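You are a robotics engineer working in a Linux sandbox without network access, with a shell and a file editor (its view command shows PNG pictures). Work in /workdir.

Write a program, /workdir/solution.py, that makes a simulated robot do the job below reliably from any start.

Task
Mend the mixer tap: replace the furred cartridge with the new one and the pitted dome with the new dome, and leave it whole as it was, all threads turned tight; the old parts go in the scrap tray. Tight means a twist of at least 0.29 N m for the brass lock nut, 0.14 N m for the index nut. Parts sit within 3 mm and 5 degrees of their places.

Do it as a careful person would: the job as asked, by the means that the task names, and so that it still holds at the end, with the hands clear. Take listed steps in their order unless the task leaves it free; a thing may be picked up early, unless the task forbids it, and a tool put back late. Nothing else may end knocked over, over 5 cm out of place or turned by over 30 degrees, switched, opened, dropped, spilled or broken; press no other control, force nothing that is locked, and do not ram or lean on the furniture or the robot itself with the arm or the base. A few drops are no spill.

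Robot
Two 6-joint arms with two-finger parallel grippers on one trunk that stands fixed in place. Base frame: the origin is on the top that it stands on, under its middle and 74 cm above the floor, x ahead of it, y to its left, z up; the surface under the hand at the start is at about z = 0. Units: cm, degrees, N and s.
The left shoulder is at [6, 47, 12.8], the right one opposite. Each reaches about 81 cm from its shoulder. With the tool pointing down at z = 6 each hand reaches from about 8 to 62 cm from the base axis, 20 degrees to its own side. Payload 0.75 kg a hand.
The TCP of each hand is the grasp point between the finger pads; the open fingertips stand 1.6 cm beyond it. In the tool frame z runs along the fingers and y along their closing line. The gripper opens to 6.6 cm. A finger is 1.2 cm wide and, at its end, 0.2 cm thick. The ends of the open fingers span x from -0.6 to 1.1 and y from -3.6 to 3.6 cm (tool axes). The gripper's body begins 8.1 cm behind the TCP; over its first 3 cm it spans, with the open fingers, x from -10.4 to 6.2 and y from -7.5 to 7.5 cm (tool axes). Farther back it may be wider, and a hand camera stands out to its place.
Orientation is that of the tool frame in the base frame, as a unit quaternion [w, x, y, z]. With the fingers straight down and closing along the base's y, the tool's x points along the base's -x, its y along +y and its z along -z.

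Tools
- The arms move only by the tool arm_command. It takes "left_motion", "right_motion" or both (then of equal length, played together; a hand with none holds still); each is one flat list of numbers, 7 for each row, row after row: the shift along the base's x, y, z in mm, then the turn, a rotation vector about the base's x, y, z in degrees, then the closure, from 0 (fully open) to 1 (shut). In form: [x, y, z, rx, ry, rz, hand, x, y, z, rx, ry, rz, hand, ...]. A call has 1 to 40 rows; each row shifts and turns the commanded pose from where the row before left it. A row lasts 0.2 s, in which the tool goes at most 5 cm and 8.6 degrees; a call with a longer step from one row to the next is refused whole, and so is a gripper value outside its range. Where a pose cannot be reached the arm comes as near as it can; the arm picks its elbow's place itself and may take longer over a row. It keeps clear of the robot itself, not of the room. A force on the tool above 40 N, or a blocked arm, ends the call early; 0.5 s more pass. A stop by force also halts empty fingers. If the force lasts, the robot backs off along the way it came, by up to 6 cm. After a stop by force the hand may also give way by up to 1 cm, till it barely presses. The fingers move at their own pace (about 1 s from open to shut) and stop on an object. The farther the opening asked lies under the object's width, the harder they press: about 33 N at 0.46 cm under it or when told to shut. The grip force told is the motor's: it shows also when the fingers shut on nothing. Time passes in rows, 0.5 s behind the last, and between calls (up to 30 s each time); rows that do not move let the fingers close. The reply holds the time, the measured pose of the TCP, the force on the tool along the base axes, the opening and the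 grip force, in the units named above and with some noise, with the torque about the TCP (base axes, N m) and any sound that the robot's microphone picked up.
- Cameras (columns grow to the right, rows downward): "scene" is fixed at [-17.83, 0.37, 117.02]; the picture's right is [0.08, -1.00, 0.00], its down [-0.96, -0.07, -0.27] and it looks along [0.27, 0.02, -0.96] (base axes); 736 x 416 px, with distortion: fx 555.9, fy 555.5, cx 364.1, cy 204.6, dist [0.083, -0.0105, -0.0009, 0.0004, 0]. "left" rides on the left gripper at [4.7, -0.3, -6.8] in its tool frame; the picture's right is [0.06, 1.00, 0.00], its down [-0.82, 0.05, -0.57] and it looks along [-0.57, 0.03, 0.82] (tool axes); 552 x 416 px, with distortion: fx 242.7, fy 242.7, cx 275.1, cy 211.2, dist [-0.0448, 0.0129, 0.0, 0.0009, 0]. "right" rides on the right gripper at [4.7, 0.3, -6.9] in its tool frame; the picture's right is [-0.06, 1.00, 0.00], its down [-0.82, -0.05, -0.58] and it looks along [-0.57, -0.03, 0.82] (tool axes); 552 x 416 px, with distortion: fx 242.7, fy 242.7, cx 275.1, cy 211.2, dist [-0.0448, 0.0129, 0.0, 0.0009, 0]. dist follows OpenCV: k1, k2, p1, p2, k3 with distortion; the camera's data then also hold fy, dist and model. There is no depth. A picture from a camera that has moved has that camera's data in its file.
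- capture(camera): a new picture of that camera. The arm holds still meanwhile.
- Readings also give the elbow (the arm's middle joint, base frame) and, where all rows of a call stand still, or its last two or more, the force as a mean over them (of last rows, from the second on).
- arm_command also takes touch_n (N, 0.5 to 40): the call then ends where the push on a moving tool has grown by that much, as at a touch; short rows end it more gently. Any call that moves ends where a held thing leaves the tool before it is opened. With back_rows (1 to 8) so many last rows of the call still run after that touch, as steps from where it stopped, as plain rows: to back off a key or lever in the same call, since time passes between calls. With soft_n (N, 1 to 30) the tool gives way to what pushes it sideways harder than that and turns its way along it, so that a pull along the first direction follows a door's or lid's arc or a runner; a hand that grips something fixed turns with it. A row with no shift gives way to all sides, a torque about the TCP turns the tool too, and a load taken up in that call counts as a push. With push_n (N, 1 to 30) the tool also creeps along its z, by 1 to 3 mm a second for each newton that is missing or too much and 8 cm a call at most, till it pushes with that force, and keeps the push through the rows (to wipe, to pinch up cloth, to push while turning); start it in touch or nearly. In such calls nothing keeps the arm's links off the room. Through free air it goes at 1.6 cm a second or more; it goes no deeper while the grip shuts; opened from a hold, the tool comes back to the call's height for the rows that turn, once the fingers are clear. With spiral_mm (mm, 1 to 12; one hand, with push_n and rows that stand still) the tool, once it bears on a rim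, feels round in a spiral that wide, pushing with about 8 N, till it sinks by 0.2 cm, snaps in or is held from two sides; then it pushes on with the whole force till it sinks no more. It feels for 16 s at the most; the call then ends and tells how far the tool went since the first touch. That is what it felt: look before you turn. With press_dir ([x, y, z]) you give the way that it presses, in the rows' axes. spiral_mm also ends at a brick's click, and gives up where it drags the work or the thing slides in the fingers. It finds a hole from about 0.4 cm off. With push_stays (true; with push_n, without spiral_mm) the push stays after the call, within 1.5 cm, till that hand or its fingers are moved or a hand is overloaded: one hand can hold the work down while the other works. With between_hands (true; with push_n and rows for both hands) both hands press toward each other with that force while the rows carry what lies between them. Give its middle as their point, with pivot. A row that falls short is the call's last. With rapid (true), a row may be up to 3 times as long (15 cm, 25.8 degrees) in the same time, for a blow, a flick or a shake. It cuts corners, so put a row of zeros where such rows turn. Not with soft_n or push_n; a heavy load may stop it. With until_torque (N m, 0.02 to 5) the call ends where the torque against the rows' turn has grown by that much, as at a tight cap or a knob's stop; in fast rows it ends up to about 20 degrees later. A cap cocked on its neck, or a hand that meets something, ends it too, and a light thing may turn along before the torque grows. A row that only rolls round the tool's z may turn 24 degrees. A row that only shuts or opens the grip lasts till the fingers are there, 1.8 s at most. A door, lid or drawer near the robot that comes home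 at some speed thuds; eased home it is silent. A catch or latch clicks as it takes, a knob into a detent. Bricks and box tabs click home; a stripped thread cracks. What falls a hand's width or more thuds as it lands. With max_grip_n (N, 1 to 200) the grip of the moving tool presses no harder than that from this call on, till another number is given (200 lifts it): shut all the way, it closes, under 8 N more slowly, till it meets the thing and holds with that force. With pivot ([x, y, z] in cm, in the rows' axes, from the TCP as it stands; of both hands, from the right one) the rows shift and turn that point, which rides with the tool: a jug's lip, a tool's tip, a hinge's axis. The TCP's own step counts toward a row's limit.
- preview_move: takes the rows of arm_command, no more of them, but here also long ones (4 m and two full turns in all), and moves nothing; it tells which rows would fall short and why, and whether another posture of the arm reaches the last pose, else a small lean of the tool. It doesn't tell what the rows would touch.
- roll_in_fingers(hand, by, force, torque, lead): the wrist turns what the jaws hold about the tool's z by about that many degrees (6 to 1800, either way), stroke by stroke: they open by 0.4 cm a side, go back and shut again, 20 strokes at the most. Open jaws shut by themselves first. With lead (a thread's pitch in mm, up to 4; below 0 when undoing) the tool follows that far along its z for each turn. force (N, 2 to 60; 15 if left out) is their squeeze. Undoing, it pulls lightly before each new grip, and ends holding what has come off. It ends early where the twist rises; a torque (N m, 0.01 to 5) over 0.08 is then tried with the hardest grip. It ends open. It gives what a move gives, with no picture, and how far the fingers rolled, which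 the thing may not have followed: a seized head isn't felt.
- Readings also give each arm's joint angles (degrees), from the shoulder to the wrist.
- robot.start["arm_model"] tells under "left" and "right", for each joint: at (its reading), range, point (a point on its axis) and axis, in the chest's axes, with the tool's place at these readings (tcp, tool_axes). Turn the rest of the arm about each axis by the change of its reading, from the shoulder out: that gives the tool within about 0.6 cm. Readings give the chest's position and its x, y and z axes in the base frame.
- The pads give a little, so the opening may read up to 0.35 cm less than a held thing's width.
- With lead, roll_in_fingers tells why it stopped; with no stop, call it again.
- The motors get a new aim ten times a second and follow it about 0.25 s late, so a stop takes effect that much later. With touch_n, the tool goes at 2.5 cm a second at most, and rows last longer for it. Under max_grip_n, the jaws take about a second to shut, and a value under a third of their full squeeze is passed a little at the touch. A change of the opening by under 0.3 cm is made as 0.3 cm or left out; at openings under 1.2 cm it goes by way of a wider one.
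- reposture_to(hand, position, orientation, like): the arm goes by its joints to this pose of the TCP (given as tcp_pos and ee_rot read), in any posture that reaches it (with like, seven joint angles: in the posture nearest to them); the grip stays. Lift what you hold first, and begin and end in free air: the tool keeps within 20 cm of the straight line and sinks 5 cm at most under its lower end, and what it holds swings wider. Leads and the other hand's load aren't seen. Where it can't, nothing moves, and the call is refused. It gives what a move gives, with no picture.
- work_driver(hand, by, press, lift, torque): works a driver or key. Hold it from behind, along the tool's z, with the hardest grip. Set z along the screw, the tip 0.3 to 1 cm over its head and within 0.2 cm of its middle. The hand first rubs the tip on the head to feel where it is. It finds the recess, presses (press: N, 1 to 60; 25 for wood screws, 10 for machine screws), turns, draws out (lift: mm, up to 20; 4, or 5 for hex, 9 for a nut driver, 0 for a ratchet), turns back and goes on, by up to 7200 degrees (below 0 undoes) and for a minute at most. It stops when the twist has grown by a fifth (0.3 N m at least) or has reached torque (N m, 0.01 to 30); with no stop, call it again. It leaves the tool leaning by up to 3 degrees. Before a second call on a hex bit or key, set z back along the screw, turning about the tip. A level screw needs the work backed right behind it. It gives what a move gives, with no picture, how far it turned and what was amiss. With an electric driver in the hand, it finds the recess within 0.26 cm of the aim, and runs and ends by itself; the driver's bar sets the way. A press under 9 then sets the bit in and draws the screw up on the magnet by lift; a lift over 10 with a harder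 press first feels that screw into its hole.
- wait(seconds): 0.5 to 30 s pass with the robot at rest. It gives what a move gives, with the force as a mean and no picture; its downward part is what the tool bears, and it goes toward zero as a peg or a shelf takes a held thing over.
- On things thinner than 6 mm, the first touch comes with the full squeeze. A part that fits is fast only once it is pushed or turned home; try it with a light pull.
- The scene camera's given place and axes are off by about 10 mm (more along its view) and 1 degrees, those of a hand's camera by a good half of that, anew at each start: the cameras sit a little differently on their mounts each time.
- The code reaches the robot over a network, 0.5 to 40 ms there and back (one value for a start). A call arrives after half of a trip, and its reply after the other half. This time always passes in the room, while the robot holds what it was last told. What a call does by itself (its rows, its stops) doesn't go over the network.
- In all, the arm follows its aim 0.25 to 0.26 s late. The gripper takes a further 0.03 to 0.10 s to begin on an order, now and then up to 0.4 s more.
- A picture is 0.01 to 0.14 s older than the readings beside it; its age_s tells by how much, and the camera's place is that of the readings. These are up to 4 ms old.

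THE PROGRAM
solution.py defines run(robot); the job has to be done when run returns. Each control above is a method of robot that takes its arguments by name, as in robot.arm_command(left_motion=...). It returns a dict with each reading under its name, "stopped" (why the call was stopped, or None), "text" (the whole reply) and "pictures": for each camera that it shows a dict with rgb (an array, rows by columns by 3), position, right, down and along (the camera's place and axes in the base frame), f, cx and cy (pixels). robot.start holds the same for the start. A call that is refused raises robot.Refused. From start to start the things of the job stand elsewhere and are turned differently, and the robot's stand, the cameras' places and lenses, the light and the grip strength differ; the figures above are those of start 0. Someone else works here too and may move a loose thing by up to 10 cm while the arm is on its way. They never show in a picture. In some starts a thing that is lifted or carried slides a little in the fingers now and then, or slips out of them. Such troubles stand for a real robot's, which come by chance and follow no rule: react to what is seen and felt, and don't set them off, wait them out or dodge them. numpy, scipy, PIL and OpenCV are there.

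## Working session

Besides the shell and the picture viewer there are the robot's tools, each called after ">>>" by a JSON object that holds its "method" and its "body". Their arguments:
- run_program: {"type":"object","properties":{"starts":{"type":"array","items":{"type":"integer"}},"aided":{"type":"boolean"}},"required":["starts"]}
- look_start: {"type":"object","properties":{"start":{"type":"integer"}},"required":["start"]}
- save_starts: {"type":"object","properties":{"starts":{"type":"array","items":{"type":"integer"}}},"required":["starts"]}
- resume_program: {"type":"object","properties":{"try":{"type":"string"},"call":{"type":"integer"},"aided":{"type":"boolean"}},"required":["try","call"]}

Start 0 reads:
t: 0.0
left_tcp_pos: [30.05, 46.89, 33.38]
left_ee_rot: [-0.009, 0.0, 1.0, 0.001]
left_wrist_force: [-0.2, 0.3, -0.3]
left_wrist_torque: [-0.02, 0.02, 0.02]
left_grip_width: 6.59
left_gripper_force: 0.1
left_joint angles: [0.3, -18.4, 0.0, 88.5, -0.1, 111.0, 0.2]
left_elbow: [2.21, 47.02, 43.12]
right_tcp_pos: [28.53, -30.66, 33.93]
right_ee_rot: [-0.009, -0.001, 1.0, -0.005]
right_wrist_force: [-0.3, 0.2, 0.3]
right_wrist_torque: [-0.02, 0.04, 0.0]
right_grip_width: 6.59
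right_gripper_force: 0.0
right_joint angles: [35.9, -10.9, 0.0, 80.4, 0.1, 111.7, 35.8]
right_elbow: [6.09, -46.9, 43.41]
chest position: [0.02, -0.01, 12.79]
chest axes: [[1.0, -0.0004, 0.0], [0.0004, 1.0, 0.0], [0.0, 0.0, 1.0]]
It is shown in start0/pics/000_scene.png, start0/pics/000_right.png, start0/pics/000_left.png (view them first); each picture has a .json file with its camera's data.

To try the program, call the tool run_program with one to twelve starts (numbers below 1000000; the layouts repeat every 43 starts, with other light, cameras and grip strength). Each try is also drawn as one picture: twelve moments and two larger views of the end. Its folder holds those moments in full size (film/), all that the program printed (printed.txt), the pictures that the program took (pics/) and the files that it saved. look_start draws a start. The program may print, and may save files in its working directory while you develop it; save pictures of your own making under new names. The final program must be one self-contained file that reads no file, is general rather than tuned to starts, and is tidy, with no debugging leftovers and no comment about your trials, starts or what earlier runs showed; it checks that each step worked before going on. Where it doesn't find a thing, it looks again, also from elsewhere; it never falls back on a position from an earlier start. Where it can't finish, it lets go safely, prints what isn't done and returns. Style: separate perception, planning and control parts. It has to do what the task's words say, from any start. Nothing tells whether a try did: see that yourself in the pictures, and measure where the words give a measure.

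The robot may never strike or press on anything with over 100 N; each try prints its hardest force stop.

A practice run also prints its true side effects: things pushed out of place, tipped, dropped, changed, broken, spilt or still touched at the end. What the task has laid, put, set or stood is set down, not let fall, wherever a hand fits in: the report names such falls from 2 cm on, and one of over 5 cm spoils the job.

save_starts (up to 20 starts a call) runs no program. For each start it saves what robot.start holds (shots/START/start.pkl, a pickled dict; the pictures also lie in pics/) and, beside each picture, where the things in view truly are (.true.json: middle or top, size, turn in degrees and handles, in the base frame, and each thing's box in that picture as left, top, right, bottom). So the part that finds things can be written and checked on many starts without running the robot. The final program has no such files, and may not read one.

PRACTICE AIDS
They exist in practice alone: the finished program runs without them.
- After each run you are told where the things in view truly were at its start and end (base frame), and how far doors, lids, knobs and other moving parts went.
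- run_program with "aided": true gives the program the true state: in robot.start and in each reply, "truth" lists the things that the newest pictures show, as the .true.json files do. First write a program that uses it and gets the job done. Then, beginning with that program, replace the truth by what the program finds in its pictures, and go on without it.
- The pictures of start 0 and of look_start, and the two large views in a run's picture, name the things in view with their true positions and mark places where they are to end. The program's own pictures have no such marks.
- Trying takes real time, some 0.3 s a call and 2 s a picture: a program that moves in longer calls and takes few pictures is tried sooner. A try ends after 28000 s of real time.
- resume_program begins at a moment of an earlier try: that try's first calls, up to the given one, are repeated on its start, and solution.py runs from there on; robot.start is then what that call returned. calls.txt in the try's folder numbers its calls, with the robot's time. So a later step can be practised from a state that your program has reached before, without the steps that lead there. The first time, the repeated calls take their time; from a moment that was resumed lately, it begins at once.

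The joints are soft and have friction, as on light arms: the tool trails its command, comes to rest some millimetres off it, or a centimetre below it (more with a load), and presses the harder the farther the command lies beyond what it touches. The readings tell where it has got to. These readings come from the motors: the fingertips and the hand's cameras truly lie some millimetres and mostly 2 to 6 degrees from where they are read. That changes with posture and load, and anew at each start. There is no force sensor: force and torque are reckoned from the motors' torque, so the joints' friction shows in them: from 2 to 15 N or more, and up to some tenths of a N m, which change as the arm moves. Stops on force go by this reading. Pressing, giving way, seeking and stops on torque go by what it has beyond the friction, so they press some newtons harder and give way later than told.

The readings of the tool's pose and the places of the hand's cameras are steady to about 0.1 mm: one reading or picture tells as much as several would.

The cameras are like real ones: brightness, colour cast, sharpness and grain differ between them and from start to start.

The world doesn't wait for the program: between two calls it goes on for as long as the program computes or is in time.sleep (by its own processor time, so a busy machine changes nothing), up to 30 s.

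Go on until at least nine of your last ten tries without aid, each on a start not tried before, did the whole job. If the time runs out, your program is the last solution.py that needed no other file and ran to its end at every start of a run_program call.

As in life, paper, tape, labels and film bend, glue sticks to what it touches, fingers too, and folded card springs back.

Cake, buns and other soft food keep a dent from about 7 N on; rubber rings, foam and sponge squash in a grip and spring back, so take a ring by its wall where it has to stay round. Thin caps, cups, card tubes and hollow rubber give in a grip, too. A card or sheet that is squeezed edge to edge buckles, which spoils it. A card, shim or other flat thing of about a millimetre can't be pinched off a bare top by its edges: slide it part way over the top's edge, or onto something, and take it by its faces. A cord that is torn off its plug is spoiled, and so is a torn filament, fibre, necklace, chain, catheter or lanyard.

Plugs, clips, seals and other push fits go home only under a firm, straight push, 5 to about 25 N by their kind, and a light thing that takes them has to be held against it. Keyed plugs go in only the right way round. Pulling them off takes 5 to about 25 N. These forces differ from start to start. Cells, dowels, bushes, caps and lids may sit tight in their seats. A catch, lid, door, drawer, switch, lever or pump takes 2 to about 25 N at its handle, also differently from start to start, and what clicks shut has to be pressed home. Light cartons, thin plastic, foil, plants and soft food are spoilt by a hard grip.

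View /workdir/start0/pics/000_scene.png

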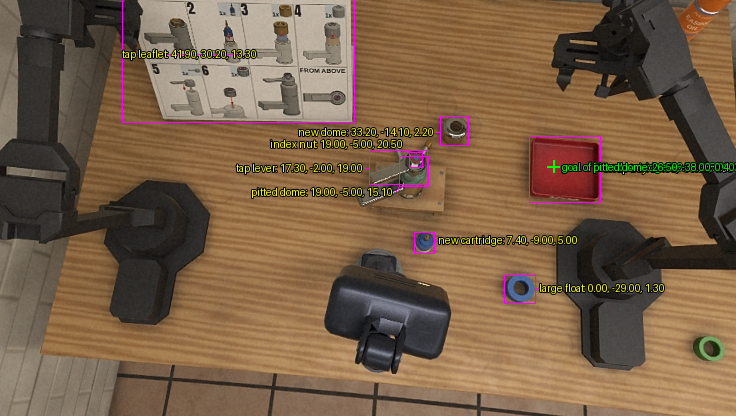

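View /workdir/start0/pics/000_right.png

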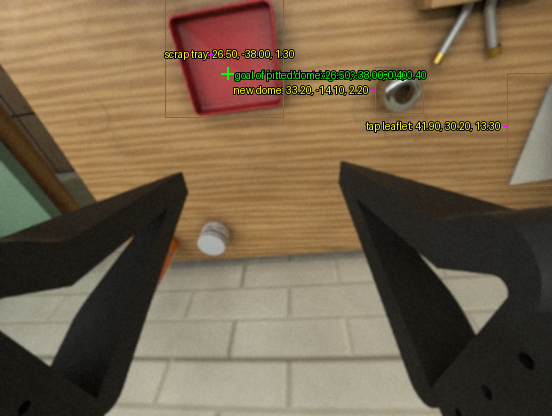

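View /workdir/start0/pics/000_left.png

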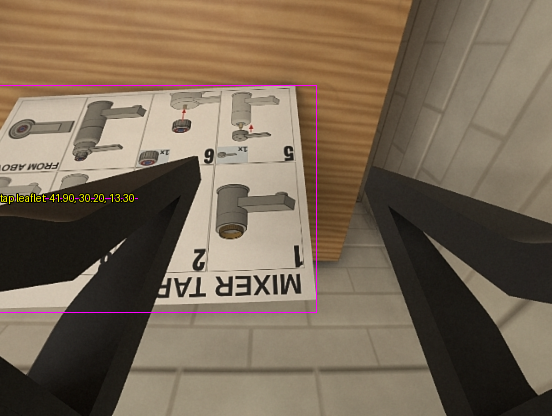

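```bash
cd /workdir; ls -laR . | head -50; for f in start0/pics/*.json; do echo $f; cat $f; echo; done; nproc; free -g; python3 -c "import cv2, numpy, scipy; print(cv2.__version__, numpy.__version__, scipy.__version__)"; pip list 2>/dev/null
```

```text
.:
total 16
drwxr-xr-x  4 agent agent 4096 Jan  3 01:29 .
drwxr-xr-x 22 root  root  4096 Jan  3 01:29 ..
drwxr-xr-x  2 agent agent 4096 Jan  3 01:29 pics
drwxr-xr-x  3 agent agent 4096 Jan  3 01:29 start0

./pics:
total 8
drwxr-xr-x 2 agent agent 4096 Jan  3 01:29 .
drwxr-xr-x 4 agent agent 4096 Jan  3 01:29 ..

./start0:
total 12
drwxr-xr-x 3 agent agent 4096 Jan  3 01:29 .
drwxr-xr-x 4 agent agent 4096 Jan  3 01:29 ..
drwxr-xr-x 2 agent agent 4096 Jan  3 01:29 pics

./start0/pics:
total 1076
drwxr-xr-x 2 agent agent   4096 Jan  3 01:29 .
drwxr-xr-x 3 agent agent   4096 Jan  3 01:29 ..
-rw-r--r-- 1 agent agent    268 Jan  1  1970 000_left.json
-rw-r--r-- 1 agent agent 286662 Jan  1  1970 000_left.png
-rw-r--r-- 1 agent agent    273 Jan  1  1970 000_right.json
-rw-r--r-- 1 agent agent 318971 Jan  1  1970 000_right.png
-rw-r--r-- 1 agent agent    272 Jan  1  1970 000_scene.json
-rw-r--r-- 1 agent agent 472989 Jan  1  1970 000_scene.png
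start0/pics/000_left.json
{"position": [25.37, 46.69, 40.33], "right": [-0.059, 0.9982, 0.0028], "down": [0.8276, 0.0474, 0.5594], "along": [0.5583, 0.0353, -0.829], "f": 242.7, "cx": 275.1, "cy": 211.2, "fy": 242.7, "dist": [-0.0448, 0.0129, 0.0, 0.0009, 0], "model": "radial", "age_s": 0.101}
start0/pics/000_right.json
{"position": [24.01, -30.29, 40.93], "right": [0.0579, 0.9983, -0.0113], "down": [0.8274, -0.0417, 0.5601], "along": [0.5586, -0.0417, -0.8283], "f": 242.7, "cx": 275.1, "cy": 211.2, "fy": 242.7, "dist": [-0.0448, 0.0129, 0.0, 0.0009, 0], "model": "radial", "age_s": 0.108}
start0/pics/000_scene.json
{"position": [-17.83, 0.37, 117.02], "right": [0.0777, -0.997, 0.0], "down": [-0.9608, -0.0749, -0.2668], "along": [0.266, 0.0207, -0.9637], "f": 555.9, "cx": 364.1, "cy": 204.6, "fy": 555.5, "dist": [0.083, -0.0105, -0.0009, 0.0004, 0], "model": "radial", "age_s": 0.108}
2
               total        used        free      shared  buff/cache   available
Mem:               3           0           3           0           0           3
Swap:              0           0           0
4.12.0 2.3.5 1.16.1
```

>>> {"method": "save_starts", "body": {"starts": [0,1,2,3,4,5,6,7,8,9,10,11,12,13,14,15,16,17,18,19]}}

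```text
shots/0: start.pkl, pics/000_scene.true.json, pics/000_right.true.json, pics/000_left.true.json
shots/1: start.pkl, pics/000_scene.true.json, pics/000_right.true.json, pics/000_left.true.json
shots/2: start.pkl, pics/000_scene.true.json, pics/000_right.true.json, pics/000_left.true.json
shots/3: start.pkl, pics/000_scene.true.json, pics/000_right.true.json, pics/000_left.true.json
shots/4: start.pkl, pics/000_scene.true.json, pics/000_right.true.json, pics/000_left.true.json
shots/5: start.pkl, pics/000_scene.true.json, pics/000_right.true.json, pics/000_left.true.json
shots/6: start.pkl, pics/000_scene.true.json, pics/000_right.true.json, pics/000_left.true.json
shots/7: start.pkl, pics/000_scene.true.json, pics/000_right.true.json, pics/000_left.true.json
shots/8: start.pkl, pics/000_scene.true.json, pics/000_right.true.json, pics/000_left.true.json
shots/9: start.pkl, pics/000_scene.true.json, pics/000_right.true.json, pics/000_left.true.json
shots/10: start.pkl, pics/000_scene.true.json, pics/000_right.true.json, pics/000_left.true.json
shots/11: start.pkl, pics/000_scene.true.json, pics/000_right.true.json, pics/000_left.true.json
shots/12: start.pkl, pics/000_scene.true.json, pics/000_right.true.json, pics/000_left.true.json
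shots/13: start.pkl, pics/000_scene.true.json, pics/000_right.true.json, pics/000_left.true.json
shots/14: start.pkl, pics/000_scene.true.json, pics/000_right.true.json, pics/000_left.true.json
shots/15: start.pkl, pics/000_scene.true.json, pics/000_right.true.json, pics/000_left.true.json
shots/16: start.pkl, pics/000_scene.true.json, pics/000_right.true.json, pics/000_left.true.json
shots/17: start.pkl, pics/000_scene.true.json, pics/000_right.true.json, pics/000_left.true.json
shots/18: start.pkl, pics/000_scene.true.json, pics/000_right.true.json, pics/000_left.true.json
shots/19: start.pkl, pics/000_scene.true.json, pics/000_right.true.json, pics/000_left.true.json
```

>>> {"method": "look_start", "body": {"start": 1}}

```text
t: 0.0
left_tcp_pos: [30.04, 47.1, 33.26]
left_ee_rot: [-0.01, 0.0, 1.0, 0.0]
left_wrist_force: [0.3, -0.7, -0.3]
left_wrist_torque: [0.01, 0.02, -0.02]
left_grip_width: 6.6
left_gripper_force: 0.1
left_joint angles: [-0.3, -18.4, 0.0, 88.8, 0.0, 110.8, -0.4]
left_elbow: [2.21, 47.0, 43.1]
right_tcp_pos: [30.3, -18.22, 33.86]
right_ee_rot: [-0.006, -0.002, 1.0, -0.008]
right_wrist_force: [-1.0, -0.5, 0.3]
right_wrist_torque: [0.03, 0.02, -0.03]
right_grip_width: 6.6
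right_gripper_force: 0.0
right_joint angles: [49.8, 9.4, 0.0, 56.2, 0.0, 115.6, 49.5]
right_elbow: [12.91, -38.79, 41.4]
chest position: [-0.02, 0.01, 12.79]
chest axes: [[1.0, -0.0004, 0.0], [0.0004, 1.0, 0.0], [0.0, 0.0, 1.0]]
pictures: runs/002_start1/pics/000_scene.png, runs/002_start1/pics/000_right.png, runs/002_start1/pics/000_left.png
```

```bash
cd /workdir; ls shots/0 shots/0/pics; for f in shots/0/pics/*.true.json; do echo $f; cat $f; echo; done; python3 -c "
import pickle
d=pickle.load(open('shots/0/start.pkl','rb'))
for k,v in d.items():
    if k=='pictures':
        for c,p in v.items(): print(c,{a:(b if a!='rgb' else b.shape) for a,b in p.items()})
    else: print(k,repr(v))
"
```

```text
shots/0:
pics
start.pkl

shots/0/pics:
000_left.json
000_left.png
000_left.true.json
000_right.json
000_right.png
000_right.true.json
000_scene.json
000_scene.png
000_scene.true.json
shots/0/pics/000_left.true.json
{"time_s": 0.0, "things": [{"name": "new cartridge", "centre": [7.4, -9.0, 5.0], "size": [3.5, 3.5, 10.0], "yaw": -125.0, "tilt": 0, "foot_top_z": [0.0, 10.0]}, {"name": "new dome", "centre": [33.2, -14.1, 2.2], "size": [5.5, 5.5, 4.4], "yaw": -94.0, "tilt": 0, "foot_top_z": [0.0, 4.4]}, {"name": "tap lever", "centre": [17.3, -2.0, 19.0], "size": [4.4, 11.2, 3.3], "yaw": -150.0, "tilt": 0, "foot_top_z": [17.3, 20.7]}, {"name": "index nut", "centre": [19.0, -5.0, 20.5], "size": [2.4, 2.4, 1.6], "yaw": -150.0, "tilt": 0, "foot_top_z": [19.7, 21.3]}, {"name": "pitted dome", "centre": [19.0, -5.0, 15.1], "size": [5.5, 5.5, 4.4], "yaw": -150.0, "tilt": 0, "foot_top_z": [12.9, 17.3]}, {"name": "mixer scrap", "top": [26.5, -38.0, 0.4], "size": [13.4, 12.4], "yaw": -91.0}, {"name": "tap leaflet", "centre": [41.9, 30.2, 13.3], "size": [42.0, 19.3, 26.5], "yaw": -86.0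, "tilt": 0, "foot_top_z": [0.0, 26.5], "box": [-6, 85, 316, 312]}, {"name": "scrap tray", "centre": [26.5, -38.0, 1.3], "size": [14.0, 13.0, 2.5], "yaw": -91.0, "tilt": 0, "foot_top_z": [0.0, 2.5]}, {"name": "large float", "centre": [0.0, -29.0, 1.3], "size": [5.4, 5.4, 2.6], "yaw": -79.0, "tilt": 0, "foot_top_z": [0.0, 2.6]}]}
shots/0/pics/000_right.true.json
{"time_s": 0.0, "things": [{"name": "new cartridge", "centre": [7.4, -9.0, 5.0], "size": [3.5, 3.5, 10.0], "yaw": -125.0, "tilt": 0, "foot_top_z": [0.0, 10.0]}, {"name": "new dome", "centre": [33.2, -14.1, 2.2], "size": [5.5, 5.5, 4.4], "yaw": -94.0, "tilt": 0, "foot_top_z": [0.0, 4.4], "box": [375, 67, 423, 113]}, {"name": "tap lever", "centre": [17.3, -2.0, 19.0], "size": [4.4, 11.2, 3.3], "yaw": -150.0, "tilt": 0, "foot_top_z": [17.3, 20.7]}, {"name": "index nut", "centre": [19.0, -5.0, 20.5], "size": [2.4, 2.4, 1.6], "yaw": -150.0, "tilt": 0, "foot_top_z": [19.7, 21.3]}, {"name": "pitted dome", "centre": [19.0, -5.0, 15.1], "size": [5.5, 5.5, 4.4], "yaw": -150.0, "tilt": 0, "foot_top_z": [12.9, 17.3]}, {"name": "mixer scrap", "top": [26.5, -38.0, 0.4], "size": [13.4, 12.4], "yaw": -91.0}, {"name": "tap leaflet", "centre": [41.9, 30.2, 13.3], "size": [42.0, 19.3, 26.5], "yaw": -86.0, "tilt": 0, "foot_top_z": [0.0, 26.5], "box": [507, 73, 558, 185]}, {"name": "scrap tray", "centre": [26.5, -38.0, 1.3], "size": [14.0, 13.0, 2.5], "yaw": -91.0, "tilt": 0, "foot_top_z": [0.0, 2.5], "box": [165, -3, 283, 117]}, {"name": "large float", "centre": [0.0, -29.0, 1.3], "size": [5.4, 5.4, 2.6], "yaw": -79.0, "tilt": 0, "foot_top_z": [0.0, 2.6]}]}
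shots/0/pics/000_scene.true.json
{"time_s": 0.0, "things": [{"name": "new cartridge", "centre": [7.4, -9.0, 5.0], "size": [3.5, 3.5, 10.0], "yaw": -125.0, "tilt": 0, "foot_top_z": [0.0, 10.0], "box": [414, 232, 434, 253]}, {"name": "new dome", "centre": [33.2, -14.1, 2.2], "size": [5.5, 5.5, 4.4], "yaw": -94.0, "tilt": 0, "foot_top_z": [0.0, 4.4], "box": [440, 116, 468, 145]}, {"name": "tap lever", "centre": [17.3, -2.0, 19.0], "size": [4.4, 11.2, 3.3], "yaw": -150.0, "tilt": 0, "foot_top_z": [17.3, 20.7], "box": [369, 150, 427, 184]}, {"name": "index nut", "centre": [19.0, -5.0, 20.5], "size": [2.4, 2.4, 1.6], "yaw": -150.0, "tilt": 0, "foot_top_z": [19.7, 21.3], "box": [409, 152, 422, 167]}, {"name": "pitted dome", "centre": [19.0, -5.0, 15.1], "size": [5.5, 5.5, 4.4], "yaw": -150.0, "tilt": 0, "foot_top_z": [12.9, 17.3], "box": [399, 156, 428, 186]}, {"name": "mixer scrap", "top": [26.5, -38.0, 0.4], "size": [13.4, 12.4], "yaw": -91.0}, {"name": "tap leaflet", "centre": [41.9, 30.2, 13.3], "size": [42.0, 19.3, 26.5], "yaw": -86.0, "tilt": 0, "foot_top_z": [0.0, 26.5], "box": [122, -11, 354, 122]}, {"name": "scrap tray", "centre": [26.5, -38.0, 1.3], "size": [14.0, 13.0, 2.5], "yaw": -91.0, "tilt": 0, "foot_top_z": [0.0, 2.5], "box": [529, 136, 600, 202]}, {"name": "large float", "centre": [0.0, -29.0, 1.3], "size": [5.4, 5.4, 2.6], "yaw": -79.0, "tilt": 0, "foot_top_z": [0.0, 2.6], "box": [504, 275, 535, 303]}]}
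stopped None
text 't: 0.0\nleft_tcp_pos: [30.05, 46.89, 33.38]\nleft_ee_rot: [-0.009, 0.0, 1.0, 0.001]\nleft_wrist_force: [-0.2, 0.3, -0.3]\nleft_wrist_torque: [-0.02, 0.02, 0.02]\nleft_grip_width: 6.59\nleft_gripper_force: 0.1\nleft_joint angles: [0.3, -18.4, 0.0, 88.5, -0.1, 111.0, 0.2]\nleft_elbow: [2.21, 47.02, 43.12]\nright_tcp_pos: [28.53, -30.66, 33.93]\nright_ee_rot: [-0.009, -0.001, 1.0, -0.005]\nright_wrist_force: [-0.3, 0.2, 0.3]\nright_wrist_torque: [-0.02, 0.04, 0.0]\nright_grip_width: 6.59\nright_gripper_force: 0.0\nright_joint angles: [35.9, -10.9, 0.0, 80.4, 0.1, 111.7, 35.8]\nright_elbow: [6.09, -46.9, 43.41]\nchest position: [0.02, -0.01, 12.79]\nchest axes: [[1.0, -0.0004, 0.0], [0.0004, 1.0, 0.0], [0.0, 0.0, 1.0]]'
t 0.0
left_tcp_pos [30.05, 46.89, 33.38]
left_ee_rot [-0.009, 0.0, 1.0, 0.001]
left_wrist_force [-0.2, 0.3, -0.3]
left_wrist_torque [-0.02, 0.02, 0.02]
left_grip_width 6.59
left_gripper_force 0.1
left_joint angles [0.3, -18.4, 0.0, 88.5, -0.1, 111.0, 0.2]
left_elbow [2.21, 47.02, 43.12]
right_tcp_pos [28.53, -30.66, 33.93]
right_ee_rot [-0.009, -0.001, 1.0, -0.005]
right_wrist_force [-0.3, 0.2, 0.3]
right_wrist_torque [-0.02, 0.04, 0.0]
right_grip_width 6.59
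right_gripper_force 0.0
right_joint angles [35.9, -10.9, 0.0, 80.4, 0.1, 111.7, 35.8]
right_elbow [6.09, -46.9, 43.41]
chest position [0.02, -0.01, 12.79]
chest axes [[1.0, -0.0004, 0.0], [0.0004, 1.0, 0.0], [0.0, 0.0, 1.0]]
scene {'position': array([-17.83,   0.37, 117.02]), 'right': array([ 0.0777, -0.997 ,  0.    ]), 'down': array([-0.9608, -0.0749, -0.2668]), 'along': array([ 0.266 ,  0.0207, -0.9637]), 'f': 555.9, 'cx': 364.1, 'cy': 204.6, 'fy': 555.5, 'dist': array([ 0.083 , -0.0105, -0.0009,  0.0004,  0.    ]), 'model': 'radial', 'age_s': 0.108, 'rgb': (416, 736, 3)}
right {'position': array([ 24.01, -30.29,  40.93]), 'right': array([ 0.0579,  0.9983, -0.0113]), 'down': array([ 0.8274, -0.0417,  0.5601]), 'along': array([ 0.5586, -0.0417, -0.8283]), 'f': 242.7, 'cx': 275.1, 'cy': 211.2, 'fy': 242.7, 'dist': array([-0.0448,  0.0129,  0.    ,  0.0009,  0.    ]), 'model': 'radial', 'age_s': 0.108, 'rgb': (416, 552, 3)}
left {'position': array([25.37, 46.69, 40.33]), 'right': array([-0.059 ,  0.9982,  0.0028]), 'down': array([0.8276, 0.0474, 0.5594]), 'along': array([ 0.5583,  0.0353, -0.829 ]), 'f': 242.7, 'cx': 275.1, 'cy': 211.2, 'fy': 242.7, 'dist': array([-0.0448,  0.0129,  0.    ,  0.0009,  0.    ]), 'model': 'radial', 'age_s': 0.101, 'rgb': (416, 552, 3)}
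arm_model {'left': {'at': [0.29, -18.39, 0.01, 88.51, -0.1, 110.95, 0.2], 'range': [[-175.0, 175.0], [-104.0, 70.0], [0.0, 0.0], [2.0, 178.0], [-175.0, 175.0], [-105.0, 126.0], [-175.0, 175.0]], 'point': [[6.0, 47.0, -4.8], [6.0, 47.0, 0.0], [6.0, 47.0, 0.0], [2.18, 47.02, 30.35], [20.99, 46.92, 37.15], [30.39, 46.87, 40.55], [30.2, 46.89, 30.08]], 'axis': [[0.0, 0.0, -1.0], [0.0051, 1.0, 0.0], [0.0, 0.0, 0.0], [0.0051, 1.0, 0.0], [-0.9404, 0.0048, -0.3402], [0.0045, 1.0, 0.0016], [0.0186, -0.0017, 0.9998]], 'slides': [False, False, False, False, False, False, False], 'tcp': [30.03, 46.91, 20.58], 'tool_axes': [[-0.9998, 0.0002, 0.0178], [0.0002, 1.0, 0.0017], [-0.0178, 0.0017, -0.9998]]}, 'right': {'at': [35.88, -10.9, 0.0, 80.39, 0.14, 111.71, 35.76], 'range': [[-175.0, 175.0], [-104.0, 70.0], [0.0, 0.0], [2.0, 178.0], [-175.0, 175.0], [-105.0, 126.0], [-175.0, 175.0]], 'point': [[6.0, -47.0, -4.8], [6.0, -47.0, 0.0], [6.0, -47.0, 0.0], [6.14, -46.9, 30.59], [21.32, -35.92, 37.6], [28.91, -30.43, 41.1], [28.71, -30.54, 30.63]], 'axis': [[0.0, 0.0, 1.0], [-0.5861, 0.8102, 0.0], [0.0, 0.0, 0.0], [-0.5861, 0.8102, 0.0], [0.7588, 0.5489, 0.3505], [-0.5868, 0.8097, 0.0023], [-0.0182, -0.0103, -0.9998]], 'slides': [False, False, False, False, False, False, False], 'tcp': [28.55, -30.64, 21.13], 'tool_axes': [[-0.9998, -0.0022, 0.0174], [-0.0023, 0.9999, -0.0103], [-0.0174, -0.0103, -0.9998]]}}
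```

View /workdir/runs/002_start1/pics/000_scene.png

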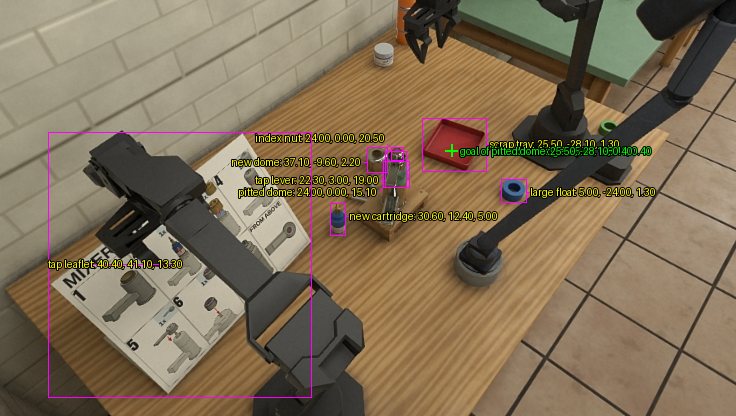

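>>> {"method": "save_starts", "body": {"starts": [20,21,22,23,24,25,26,27,28,29,30,31,32,33,34,35,36,37,38,39]}}

```text
shots/20: start.pkl, pics/000_scene.true.json, pics/000_right.true.json, pics/000_left.true.json
shots/21: start.pkl, pics/000_scene.true.json, pics/000_right.true.json, pics/000_left.true.json
shots/22: start.pkl, pics/000_scene.true.json, pics/000_right.true.json, pics/000_left.true.json
shots/23: start.pkl, pics/000_scene.true.json, pics/000_right.true.json, pics/000_left.true.json
shots/24: start.pkl, pics/000_scene.true.json, pics/000_right.true.json, pics/000_left.true.json
shots/25: start.pkl, pics/000_scene.true.json, pics/000_right.true.json, pics/000_left.true.json
shots/26: start.pkl, pics/000_scene.true.json, pics/000_right.true.json, pics/000_left.true.json
shots/27: start.pkl, pics/000_scene.true.json, pics/000_right.true.json, pics/000_left.true.json
shots/28: start.pkl, pics/000_scene.true.json, pics/000_right.true.json, pics/000_left.true.json
shots/29: start.pkl, pics/000_scene.true.json, pics/000_right.true.json, pics/000_left.true.json
shots/30: start.pkl, pics/000_scene.true.json, pics/000_right.true.json, pics/000_left.true.json
shots/31: start.pkl, pics/000_scene.true.json, pics/000_right.true.json, pics/000_left.true.json
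shots/32: start.pkl, pics/000_scene.true.json, pics/000_right.true.json, pics/000_left.true.json
shots/33: start.pkl, pics/000_scene.true.json, pics/000_right.true.json, pics/000_left.true.json
shots/34: start.pkl, pics/000_scene.true.json, pics/000_right.true.json, pics/000_left.true.json
shots/35: start.pkl, pics/000_scene.true.json, pics/000_right.true.json, pics/000_left.true.json
shots/36: start.pkl, pics/000_scene.true.json, pics/000_right.true.json, pics/000_left.true.json
shots/37: start.pkl, pics/000_scene.true.json, pics/000_right.true.json, pics/000_left.true.json
shots/38: start.pkl, pics/000_scene.true.json, pics/000_right.true.json, pics/000_left.true.json
shots/39: start.pkl, pics/000_scene.true.json, pics/000_right.true.json, pics/000_left.true.json
```

>>> {"method": "save_starts", "body": {"starts": [40,41,42,43,44,45,46,47,48,49,50,51,52,53,54,55,56,57,58,59]}}

```text
shots/40: start.pkl, pics/000_scene.true.json, pics/000_right.true.json, pics/000_left.true.json
shots/41: start.pkl, pics/000_scene.true.json, pics/000_right.true.json, pics/000_left.true.json
shots/42: start.pkl, pics/000_scene.true.json, pics/000_right.true.json, pics/000_left.true.json
shots/43: start.pkl, pics/000_scene.true.json, pics/000_right.true.json, pics/000_left.true.json
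shots/44: start.pkl, pics/000_scene.true.json, pics/000_right.true.json, pics/000_left.true.json
shots/45: start.pkl, pics/000_scene.true.json, pics/000_right.true.json, pics/000_left.true.json
shots/46: start.pkl, pics/000_scene.true.json, pics/000_right.true.json, pics/000_left.true.json
shots/47: start.pkl, pics/000_scene.true.json, pics/000_right.true.json, pics/000_left.true.json
shots/48: start.pkl, pics/000_scene.true.json, pics/000_right.true.json, pics/000_left.true.json
shots/49: start.pkl, pics/000_scene.true.json, pics/000_right.true.json, pics/000_left.true.json
shots/50: start.pkl, pics/000_scene.true.json, pics/000_right.true.json, pics/000_left.true.json
shots/51: start.pkl, pics/000_scene.true.json, pics/000_right.true.json, pics/000_left.true.json
shots/52: start.pkl, pics/000_scene.true.json, pics/000_right.true.json, pics/000_left.true.json
shots/53: start.pkl, pics/000_scene.true.json, pics/000_right.true.json, pics/000_left.true.json
shots/54: start.pkl, pics/000_scene.true.json, pics/000_right.true.json, pics/000_left.true.json
shots/55: start.pkl, pics/000_scene.true.json, pics/000_right.true.json, pics/000_left.true.json
shots/56: start.pkl, pics/000_scene.true.json, pics/000_right.true.json, pics/000_left.true.json
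shots/57: start.pkl, pics/000_scene.true.json, pics/000_right.true.json, pics/000_left.true.json
shots/58: start.pkl, pics/000_scene.true.json, pics/000_right.true.json, pics/000_left.true.json
shots/59: start.pkl, pics/000_scene.true.json, pics/000_right.true.json, pics/000_left.true.json
```

```bash
cd /workdir; mkdir -p dev view; cat > dev/summ.py <<'E'
import json,pickle,numpy as np,cv2
for s in range(60):
    d=pickle.load(open(f'shots/{s}/start.pkl','rb'))
    t={x['name']:x for x in json.load(open(f'shots/{s}/pics/000_scene.true.json'))['things']}
    def c(n): 
        return '%5.1f %5.1f y%4d'%(t[n]['centre'][0],t[n]['centre'][1],t[n]['yaw']) if n in t else '-'
    print(s,'tap',c('index nut'),'z',t['index nut']['centre'][2],'|cart',c('new cartridge'),'|dome',c('new dome'),'|tray',c('scrap tray'),'|leaf',c('tap leaflet'),'|cam',np.round(d['pictures']['scene']['position']),'R',np.round(d['right_tcp_pos']),'L',np.round(d['left_tcp_pos']), [ (n,t[n]['centre'][:2]) for n in t if n not in ('index nut','new cartridge','new dome','scrap tray','tap leaflet','tap lever','pitted dome','mixer scrap')])
for k in range(5):
    ims=[]
    for s in range(k*9,k*9+9):
        im=cv2.imread(f'shots/{s}/pics/000_scene.png'); cv2.putText(im,str(s),(5,25),0,1,(0,255,255),2); ims.append(cv2.resize(im,(644,364),interpolation=cv2.INTER_AREA))
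    cv2.imwrite(f'view/m{k}.png',np.vstack([np.hstack(ims[i*3:i*3+3]) for i in range(3)]))
E
python3 dev/summ.py
```

```text
0 tap  19.0  -5.0 y-150 z 20.5 |cart   7.4  -9.0 y-125 |dome  33.2 -14.1 y -94 |tray  26.5 -38.0 y -91 |leaf  41.9  30.2 y -86 |cam [-18.   0. 117.] R [ 29. -31.  34.] L [30. 47. 33.] [('large float', [0.0, -29.0])]
1 tap  24.0   0.0 y-150 z 20.5 |cart  30.6  12.4 y 169 |dome  37.1  -9.6 y-168 |tray  25.5 -28.1 y -77 |leaf  40.4  41.1 y -85 |cam [-18.  59.  96.] R [ 30. -18.  34.] L [30. 47. 33.] [('large float', [5.0, -24.0])]
2 tap  24.0   0.0 y-150 z 20.5 |cart  11.9   0.1 y -48 |dome  20.5 -13.2 y-108 |tray  32.3 -31.6 y -84 |leaf  42.8  39.8 y -92 |cam [-26.  18. 115.] R [ 30. -29.  34.] L [30. 47. 33.] [('large float', [5.0, -24.0])]
3 tap  19.0  -5.0 y-150 z 20.5 |cart   9.5  -6.8 y 159 |dome  29.1 -22.3 y -59 |tray  26.9 -38.0 y -81 |leaf  45.7  16.8 y -91 |cam [-20.  63.  92.] R [ 27. -32.  37.] L [30. 47. 36.] [('large float', [0.0, -29.0])]
4 tap  29.0  -5.0 y-150 z 20.5 |cart  51.4 -23.1 y-119 |dome  10.9 -18.7 y -50 |tray  24.8 -37.7 y -87 |leaf  41.5  27.5 y -83 |cam [ -19. -100.   94.] R [ 28. -31.  34.] L [30. 47. 33.] [('large float', [10.0, -29.0])]
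5 tap  24.0   0.0 y-150 z 20.5 |cart  14.2  -2.5 y-118 |dome  39.3  -8.5 y -95 |tray  20.2 -24.7 y -51 |leaf  53.5  33.7 y -99 |cam [-13.   1. 117.] R [ 28. -22.  34.] L [30. 47. 33.] [('large float', [5.0, -24.0])]
6 tap  19.0  -5.0 y-150 z 20.5 |cart  29.4 -24.8 y 125 |dome   6.8  -9.8 y -20 |tray  16.5 -29.1 y -95 |leaf  46.9  30.6 y -78 |cam [-32. -12. 141.] R [ 26. -33.  34.] L [30. 47. 33.] [('large float', [0.0, -29.0])]
7 tap  24.0   0.0 y-150 z 20.5 |cart  36.4 -11.4 y -41 |dome  15.1  -7.0 y  72 |tray  22.5 -31.9 y-125 |leaf - |cam [ -4. -20. 112.] R [ 31. -28.  34.] L [30. 47. 33.] [('large float', [5.0, -24.0])]
8 tap  24.0  -5.0 y-150 z 20.5 |cart  27.8 -16.5 y  59 |dome  16.4 -16.8 y-107 |tray  32.2 -35.4 y -73 |leaf  48.2  34.5 y -86 |cam [ -8.   2. 117.] R [ 26. -32.  34.] L [30. 47. 34.] [('large float', [5.0, -29.0])]
9 tap  34.0  -5.0 y-150 z 20.5 |cart  31.4 -18.4 y 126 |dome  49.3 -12.5 y-105 |tray  37.2 -37.9 y -97 |leaf - |cam [  5.  -8. 115.] R [ 29. -30.  34.] L [30. 47. 33.] [('large float', [15.0, -29.0])]
10 tap  24.0   0.0 y-150 z 20.5 |cart   8.9   1.1 y  -3 |dome  41.7   0.2 y -53 |tray  32.0 -29.2 y -96 |leaf  51.2  36.6 y -93 |cam [-28.  56. 100.] R [ 29. -20.  34.] L [30. 47. 33.] [('large float', [5.0, -24.0])]
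11 tap  24.0   0.0 y-150 z 20.5 |cart  24.5 -13.9 y -88 |dome  48.4 -16.6 y  46 |tray  20.8 -31.0 y-119 |leaf  54.7  30.1 y -71 |cam [  2.  -2. 116.] R [ 27. -23.  34.] L [30. 47. 34.] [('large float', [5.0, -24.0])]
12 tap  29.0  -5.0 y-150 z 20.5 |cart  19.9 -21.7 y -28 |dome  41.1 -22.1 y 114 |tray  24.1 -38.1 y -68 |leaf  50.6  15.5 y -88 |cam [-21.  59.  89.] R [ 30. -35.  34.] L [30. 47. 33.] [('large float', [10.0, -29.0])]
13 tap  34.0  -5.0 y-150 z 20.5 |cart  32.0  10.9 y  52 |dome  18.8  -0.1 y-117 |tray  40.9 -22.5 y -82 |leaf  52.3  33.4 y-110 |cam [-36. -24.  82.] R [ 30. -20.  34.] L [30. 47. 34.] [('large float', [15.0, -29.0])]
14 tap  24.0   0.0 y-150 z 20.5 |cart  14.6 -12.4 y-102 |dome  12.6   8.3 y-101 |tray  30.5 -32.7 y-111 |leaf  48.5  27.0 y -89 |cam [-15.  10. 114.] R [ 29. -20.  34.] L [30. 47. 33.] [('large float', [5.0, -24.0])]
15 tap  29.0  -5.0 y-150 z 20.5 |cart  45.6 -14.6 y 138 |dome  54.7 -16.0 y-122 |tray  27.2 -37.7 y -83 |leaf - |cam [  5.   5. 117.] R [ 32. -38.  34.] L [30. 47. 33.] [('large float', [10.0, -29.0])]
16 tap  19.0  -5.0 y-150 z 20.5 |cart  27.7 -23.3 y-171 |dome  28.1 -14.5 y  27 |tray  23.7 -36.3 y -78 |leaf  39.9  13.6 y -76 |cam [-43.  59.  74.] R [ 33. -41.  34.] L [30. 47. 34.] [('easing oil cap', [61.0, -63.0]), ('tap grease lid', [59.0, -50.0]), ('tap grease tub', [59.0, -50.0]), ('easing oil can', [61.0, -63.0])]
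17 tap  24.0   0.0 y-150 z 20.5 |cart   9.0 -14.7 y 160 |dome  39.2   4.0 y -30 |tray  22.6 -31.4 y-107 |leaf  54.7  31.4 y -92 |cam [-14.  -1. 120.] R [ 29. -20.  34.] L [30. 47. 33.] [('large float', [5.0, -24.0])]
18 tap  24.0  -5.0 y-150 z 20.5 |cart   9.7  -7.3 y 177 |dome  18.0 -16.5 y  10 |tray  34.0 -30.9 y -67 |leaf  54.0  27.5 y-106 |cam [-14.  10. 118.] R [ 30. -30.  34.] L [30. 47. 33.] [('large float', [5.0, -29.0])]
19 tap  24.0   0.0 y-150 z 20.5 |cart   9.6 -11.4 y  46 |dome  14.4  -0.7 y 162 |tray  20.6 -29.3 y  29 |leaf  42.1  39.7 y -76 |cam [ -9.   7. 118.] R [ 27. -23.  34.] L [30. 47. 33.] [('large float', [5.0, -24.0])]
20 tap  29.0  -5.0 y-150 z 20.5 |cart  20.1 -18.5 y  63 |dome  18.0   5.0 y 131 |tray  37.1 -32.2 y -85 |leaf - |cam [-12.   6. 111.] R [ 29. -30.  34.] L [30. 47. 33.] [('large float', [10.0, -29.0])]
21 tap  24.0  -5.0 y-150 z 20.5 |cart  12.1  -9.5 y  47 |dome  40.0 -20.4 y 126 |tray  25.2 -36.2 y-107 |leaf  52.3  24.0 y -84 |cam [-15. -46. 101.] R [ 25. -34.  37.] L [30. 47. 32.] [('large float', [5.0, -29.0])]
22 tap  24.0   0.0 y-150 z 20.5 |cart  32.4  -8.4 y -62 |dome  13.4  -5.6 y-158 |tray  18.9 -21.9 y-103 |leaf  46.0  27.5 y -83 |cam [-14.  -9. 107.] R [ 28. -21.  34.] L [30. 47. 33.] [('large float', [5.0, -24.0])]
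23 tap  19.0   0.0 y-150 z 20.5 |cart  29.8  -6.6 y -49 |dome  13.4  13.9 y 172 |tray  26.6 -19.9 y-115 |leaf  43.9  36.0 y-109 |cam [-107.  -91.   75.] R [ 30. -19.  34.] L [27.  9. 34.] [('large float', [0.0, -24.0])]
24 tap  19.0  -5.0 y-150 z 20.5 |cart  18.1 -18.4 y  56 |dome  27.1 -14.1 y -56 |tray  31.9 -27.1 y -91 |leaf  49.7  15.4 y-107 |cam [ -8.  16. 111.] R [ 26. -33.  34.] L [30. 47. 34.] [('large float', [0.0, -29.0])]
25 tap  29.0  -5.0 y-150 z 20.5 |cart  11.3  -9.9 y  -4 |dome  32.3 -18.5 y-163 |tray  28.8 -33.1 y  -5 |leaf  55.8  25.7 y -91 |cam [-20.  17. 112.] R [ 29. -35.  34.] L [30. 47. 33.] [('large float', [10.0, -29.0])]
26 tap  24.0  -5.0 y-150 z 20.5 |cart   9.0   2.2 y -59 |dome  46.5  -3.9 y-150 |tray  21.0 -27.2 y-101 |leaf  40.4  35.0 y-111 |cam [-126.  -96.  154.] R [ 31. -28.  34.] L [30. 47. 33.] [('large float', [5.0, -29.0])]
27 tap  19.0  -5.0 y-150 z 20.5 |cart   9.4  -1.5 y -40 |dome  35.0  -2.3 y  -8 |tray  21.9 -27.0 y-120 |leaf  49.7  26.3 y -91 |cam [-39. -55.  73.] R [ 29. -30.  34.] L [30. 47. 33.] [('large float', [0.0, -29.0])]
28 tap  24.0   0.0 y-150 z 20.5 |cart  10.8   5.9 y-105 |dome  13.1 -10.2 y-142 |tray  36.7 -24.3 y -64 |leaf  46.2  30.4 y -82 |cam [-44.  71. 116.] R [ 25. -14.  34.] L [30. 47. 33.] [('large float', [5.0, -24.0])]
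29 tap  19.0   0.0 y-150 z 20.5 |cart   9.2   4.0 y -66 |dome  28.1 -11.6 y 166 |tray  14.0 -26.3 y-114 |leaf  51.3  29.3 y-101 |cam [-44. -38.  89.] R [ 30. -29.  36.] L [30. 47. 36.] []
30 tap  24.0  -5.0 y-150 z 20.5 |cart  19.9 -14.3 y  93 |dome   5.6 -13.8 y  48 |tray  37.9 -22.0 y 127 |leaf  39.1  26.1 y -89 |cam [-12.  51.  96.] R [ 29. -31.  34.] L [30. 47. 33.] [('large float', [5.0, -29.0])]
31 tap  29.0  -5.0 y-150 z 20.5 |cart   9.6  -2.8 y -43 |dome  19.6  -4.3 y 163 |tray  38.2 -35.4 y -96 |leaf  55.2  26.4 y -77 |cam [ -4.   8. 118.] R [ 28. -31.  34.] L [30. 47. 34.] [('large float', [10.0, -29.0])]
32 tap  29.0  -5.0 y-150 z 20.5 |cart  12.9 -15.0 y  57 |dome  39.5 -14.5 y-138 |tray  32.1 -29.8 y -36 |leaf  50.1  35.8 y -85 |cam [-20.  21. 114.] R [ 27. -22.  34.] L [30. 47. 33.] [('large float', [10.0, -29.0])]
33 tap  24.0   0.0 y-150 z 20.5 |cart  20.1 -14.3 y-107 |dome  14.8  -2.4 y  89 |tray  22.2 -29.2 y -56 |leaf  49.1  38.3 y -83 |cam [ -7.   0. 117.] R [ 28. -21.  34.] L [30. 47. 33.] [('large float', [5.0, -24.0])]
34 tap  24.0   0.0 y-150 z 20.5 |cart  15.1 -21.8 y  60 |dome  13.3  -6.6 y -19 |tray  35.2 -21.5 y  68 |leaf  38.8  43.9 y -71 |cam [ -29. -115.  124.] R [ 28. -22.  34.] L [30. 47. 33.] [('large float', [5.0, -24.0])]
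35 tap  24.0   0.0 y-150 z 20.5 |cart  43.5  -6.0 y-169 |dome  30.3 -14.8 y 140 |tray  24.8 -31.8 y -78 |leaf  42.6  42.7 y -79 |cam [ -8.   8. 116.] R [ 27. -22.  34.] L [30. 47. 33.] [('large float', [5.0, -24.0])]
36 tap  19.0   0.0 y-150 z 20.5 |cart  24.1 -12.5 y-162 |dome  41.9  -0.7 y-167 |tray  13.2 -26.3 y -76 |leaf  40.1  38.6 y-103 |cam [-61. -64.  97.] R [ 30. -29.  34.] L [30. 47. 33.] [('tap grease lid', [59.0, -45.0]), ('large float', [0.0, -24.0])]
37 tap  29.0  -5.0 y-150 z 20.5 |cart  44.2  -7.3 y  99 |dome  18.5  -5.9 y 170 |tray  24.6 -38.3 y -90 |leaf  60.8  26.0 y -99 |cam [-27. -45.  90.] R [ 27. -23.  34.] L [30. 47. 33.] [('large float', [10.0, -29.0])]
38 tap  24.0   0.0 y-150 z 20.5 |cart  12.6  -3.8 y 123 |dome  37.0  -7.7 y 134 |tray  36.3 -23.4 y-150 |leaf  46.2  30.5 y -76 |cam [-13. -11. 108.] R [ 29. -21.  34.] L [30. 47. 33.] [('large float', [5.0, -24.0])]
39 tap  14.0   0.0 y-150 z 20.5 |cart  39.3  -4.2 y-111 |dome  19.3 -14.5 y-105 |tray  17.3 -27.2 y  95 |leaf  37.4  37.1 y -83 |cam [-23. -60.  75.] R [ 27. -23.  34.] L [30. 47. 33.] [('tap grease lid', [54.0, -45.0])]
40 tap  24.0   0.0 y-150 z 20.5 |cart  43.9 -16.6 y 129 |dome  11.1  -6.4 y-102 |tray  19.7 -26.7 y-112 |leaf  51.2  33.7 y -71 |cam [  2.   4. 115.] R [ 27. -23.  34.] L [30. 47. 33.] [('large float', [5.0, -24.0])]
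41 tap  24.0   0.0 y-150 z 20.5 |cart  21.8 -14.9 y-109 |dome  47.3 -13.8 y -57 |tray  21.5 -28.2 y-114 |leaf  40.6  40.4 y -94 |cam [-25. -33.  96.] R [ 27. -23.  36.] L [30. 47. 36.] [('large float', [5.0, -24.0])]
42 tap  19.0   0.0 y-150 z 20.5 |cart  11.8   0.5 y -14 |dome   0.6 -12.0 y -42 |tray  18.9 -28.3 y 113 |leaf  35.1  40.5 y -70 |cam [-17.  -3. 113.] R [ 27. -22.  34.] L [30. 47. 34.] [('large float', [0.0, -24.0])]
43 tap  19.0  -5.0 y-150 z 20.5 |cart   7.4  -9.0 y-125 |dome  33.2 -14.1 y -94 |tray  26.5 -38.0 y -91 |leaf  41.9  30.2 y -86 |cam [-18.  -2. 117.] R [ 34. -44.  34.] L [30. 47. 33.] [('easing oil cap', [61.0, -63.0]), ('tap grease lid', [59.0, -50.0]), ('tap grease tub', [59.0, -50.0]), ('easing oil can', [61.0, -63.0])]
44 tap  24.0   0.0 y-150 z 20.5 |cart  30.6  12.4 y 169 |dome  37.1  -9.6 y-168 |tray  25.5 -28.1 y -77 |leaf  40.4  41.1 y -85 |cam [-26.  56.  93.] R [ 30. -19.  34.] L [30. 47. 33.] [('large float', [5.0, -24.0])]
45 tap  24.0   0.0 y-150 z 20.5 |cart  11.9   0.1 y -48 |dome  20.5 -13.2 y-108 |tray  32.3 -31.6 y -84 |leaf  42.8  39.8 y -92 |cam [-37. -49.  88.] R [ 31. -28.  34.] L [30. 47. 33.] [('large float', [5.0, -24.0])]
46 tap  19.0  -5.0 y-150 z 20.5 |cart   9.5  -6.8 y 159 |dome  29.1 -22.3 y -59 |tray  26.9 -38.0 y -81 |leaf  45.7  16.8 y -91 |cam [-12.  -4. 118.] R [ 26. -33.  37.] L [30. 47. 32.] [('large float', [0.0, -29.0])]
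47 tap  29.0  -5.0 y-150 z 20.5 |cart  51.4 -23.1 y-119 |dome  10.9 -18.7 y -50 |tray  24.8 -37.7 y -87 |leaf  41.5  27.5 y -83 |cam [-33.  47. 132.] R [ 30. -30.  34.] L [30. 47. 33.] [('large float', [10.0, -29.0])]
48 tap  24.0   0.0 y-150 z 20.5 |cart  14.2  -2.5 y-118 |dome  39.3  -8.5 y -95 |tray  20.2 -24.7 y -51 |leaf  53.5  33.7 y -99 |cam [-26. -56.  84.] R [ 27. -23.  37.] L [30. 47. 36.] [('large float', [5.0, -24.0])]
49 tap  19.0  -5.0 y-150 z 20.5 |cart  29.4 -24.8 y 125 |dome   6.8  -9.8 y -20 |tray  16.5 -29.1 y -95 |leaf  46.9  30.6 y -78 |cam [ -2. -22. 111.] R [ 28. -32.  34.] L [30. 47. 33.] [('large float', [0.0, -29.0])]
50 tap  24.0   0.0 y-150 z 20.5 |cart  36.4 -11.4 y -41 |dome  15.1  -7.0 y  72 |tray  22.5 -31.9 y-125 |leaf - |cam [  2. -24. 112.] R [ 26. -24.  37.] L [30. 47. 36.] [('large float', [5.0, -24.0])]
51 tap  24.0  -5.0 y-150 z 20.5 |cart  27.8 -16.5 y  59 |dome  16.4 -16.8 y-107 |tray  32.2 -35.4 y -73 |leaf  48.2  34.5 y -86 |cam [-15.  17. 114.] R [ 28. -39.  34.] L [30. 47. 34.] [('large float', [5.0, -29.0])]
52 tap  34.0  -5.0 y-150 z 20.5 |cart  31.4 -18.4 y 125 |dome  49.3 -12.5 y-105 |tray  37.1 -37.9 y -97 |leaf - |cam [  1. -27. 148.] R [ 28. -22.  34.] L [30. 47. 33.] [('large float', [15.0, -29.0])]
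53 tap  24.0   0.0 y-150 z 20.5 |cart   8.9   1.1 y  -3 |dome  41.7   0.2 y -53 |tray  32.0 -29.2 y -96 |leaf  51.2  36.6 y -93 |cam [-33.  60.  94.] R [ 28. -22.  34.] L [30. 47. 33.] [('large float', [5.0, -24.0])]
54 tap  24.0   0.0 y-150 z 20.5 |cart  24.5 -13.9 y -88 |dome  48.4 -16.6 y  46 |tray  20.9 -31.0 y-119 |leaf  54.7  30.1 y -71 |cam [-12.  -1. 112.] R [ 29. -31.  34.] L [30. 47. 33.] [('large float', [5.0, -24.0])]
55 tap  29.0  -5.0 y-150 z 20.5 |cart  19.9 -21.7 y -28 |dome  41.1 -22.1 y 114 |tray  24.1 -38.1 y -68 |leaf - |cam [-25.  43.  98.] R [ 28. -31.  36.] L [30. 47. 36.] [('large float', [10.0, -29.0])]
56 tap  34.0  -5.0 y-150 z 20.5 |cart  32.0  10.9 y  52 |dome  18.8  -0.1 y-117 |tray  40.9 -22.5 y -82 |leaf  52.3  33.4 y-110 |cam [-73. -48. 145.] R [ 25. -14.  34.] L [30. 47. 34.] [('large float', [15.0, -29.0])]
57 tap  24.0   0.0 y-150 z 20.5 |cart  14.6 -12.4 y-102 |dome  12.6   8.3 y-101 |tray  30.5 -32.7 y-111 |leaf  48.5  27.0 y -89 |cam [-13.  59.  95.] R [ 27. -23.  34.] L [30. 47. 33.] [('large float', [5.0, -24.0])]
58 tap  29.0  -5.0 y-150 z 20.5 |cart  45.6 -14.6 y 138 |dome  54.7 -16.0 y-122 |tray  27.2 -37.7 y -83 |leaf - |cam [ -7. -26. 148.] R [ 31. -28.  34.] L [30. 47. 33.] [('large float', [10.0, -29.0])]
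59 tap  19.0  -5.0 y-150 z 20.5 |cart  27.7 -23.3 y-171 |dome  28.1 -14.5 y  27 |tray  23.7 -36.3 y -78 |leaf  39.9  13.6 y -76 |cam [-22.  -8. 112.] R [ 30. -34.  34.] L [30. 47. 34.] [('large float', [0.0, -29.0]), ('tap grease lid', [59.0, -50.0])]
```

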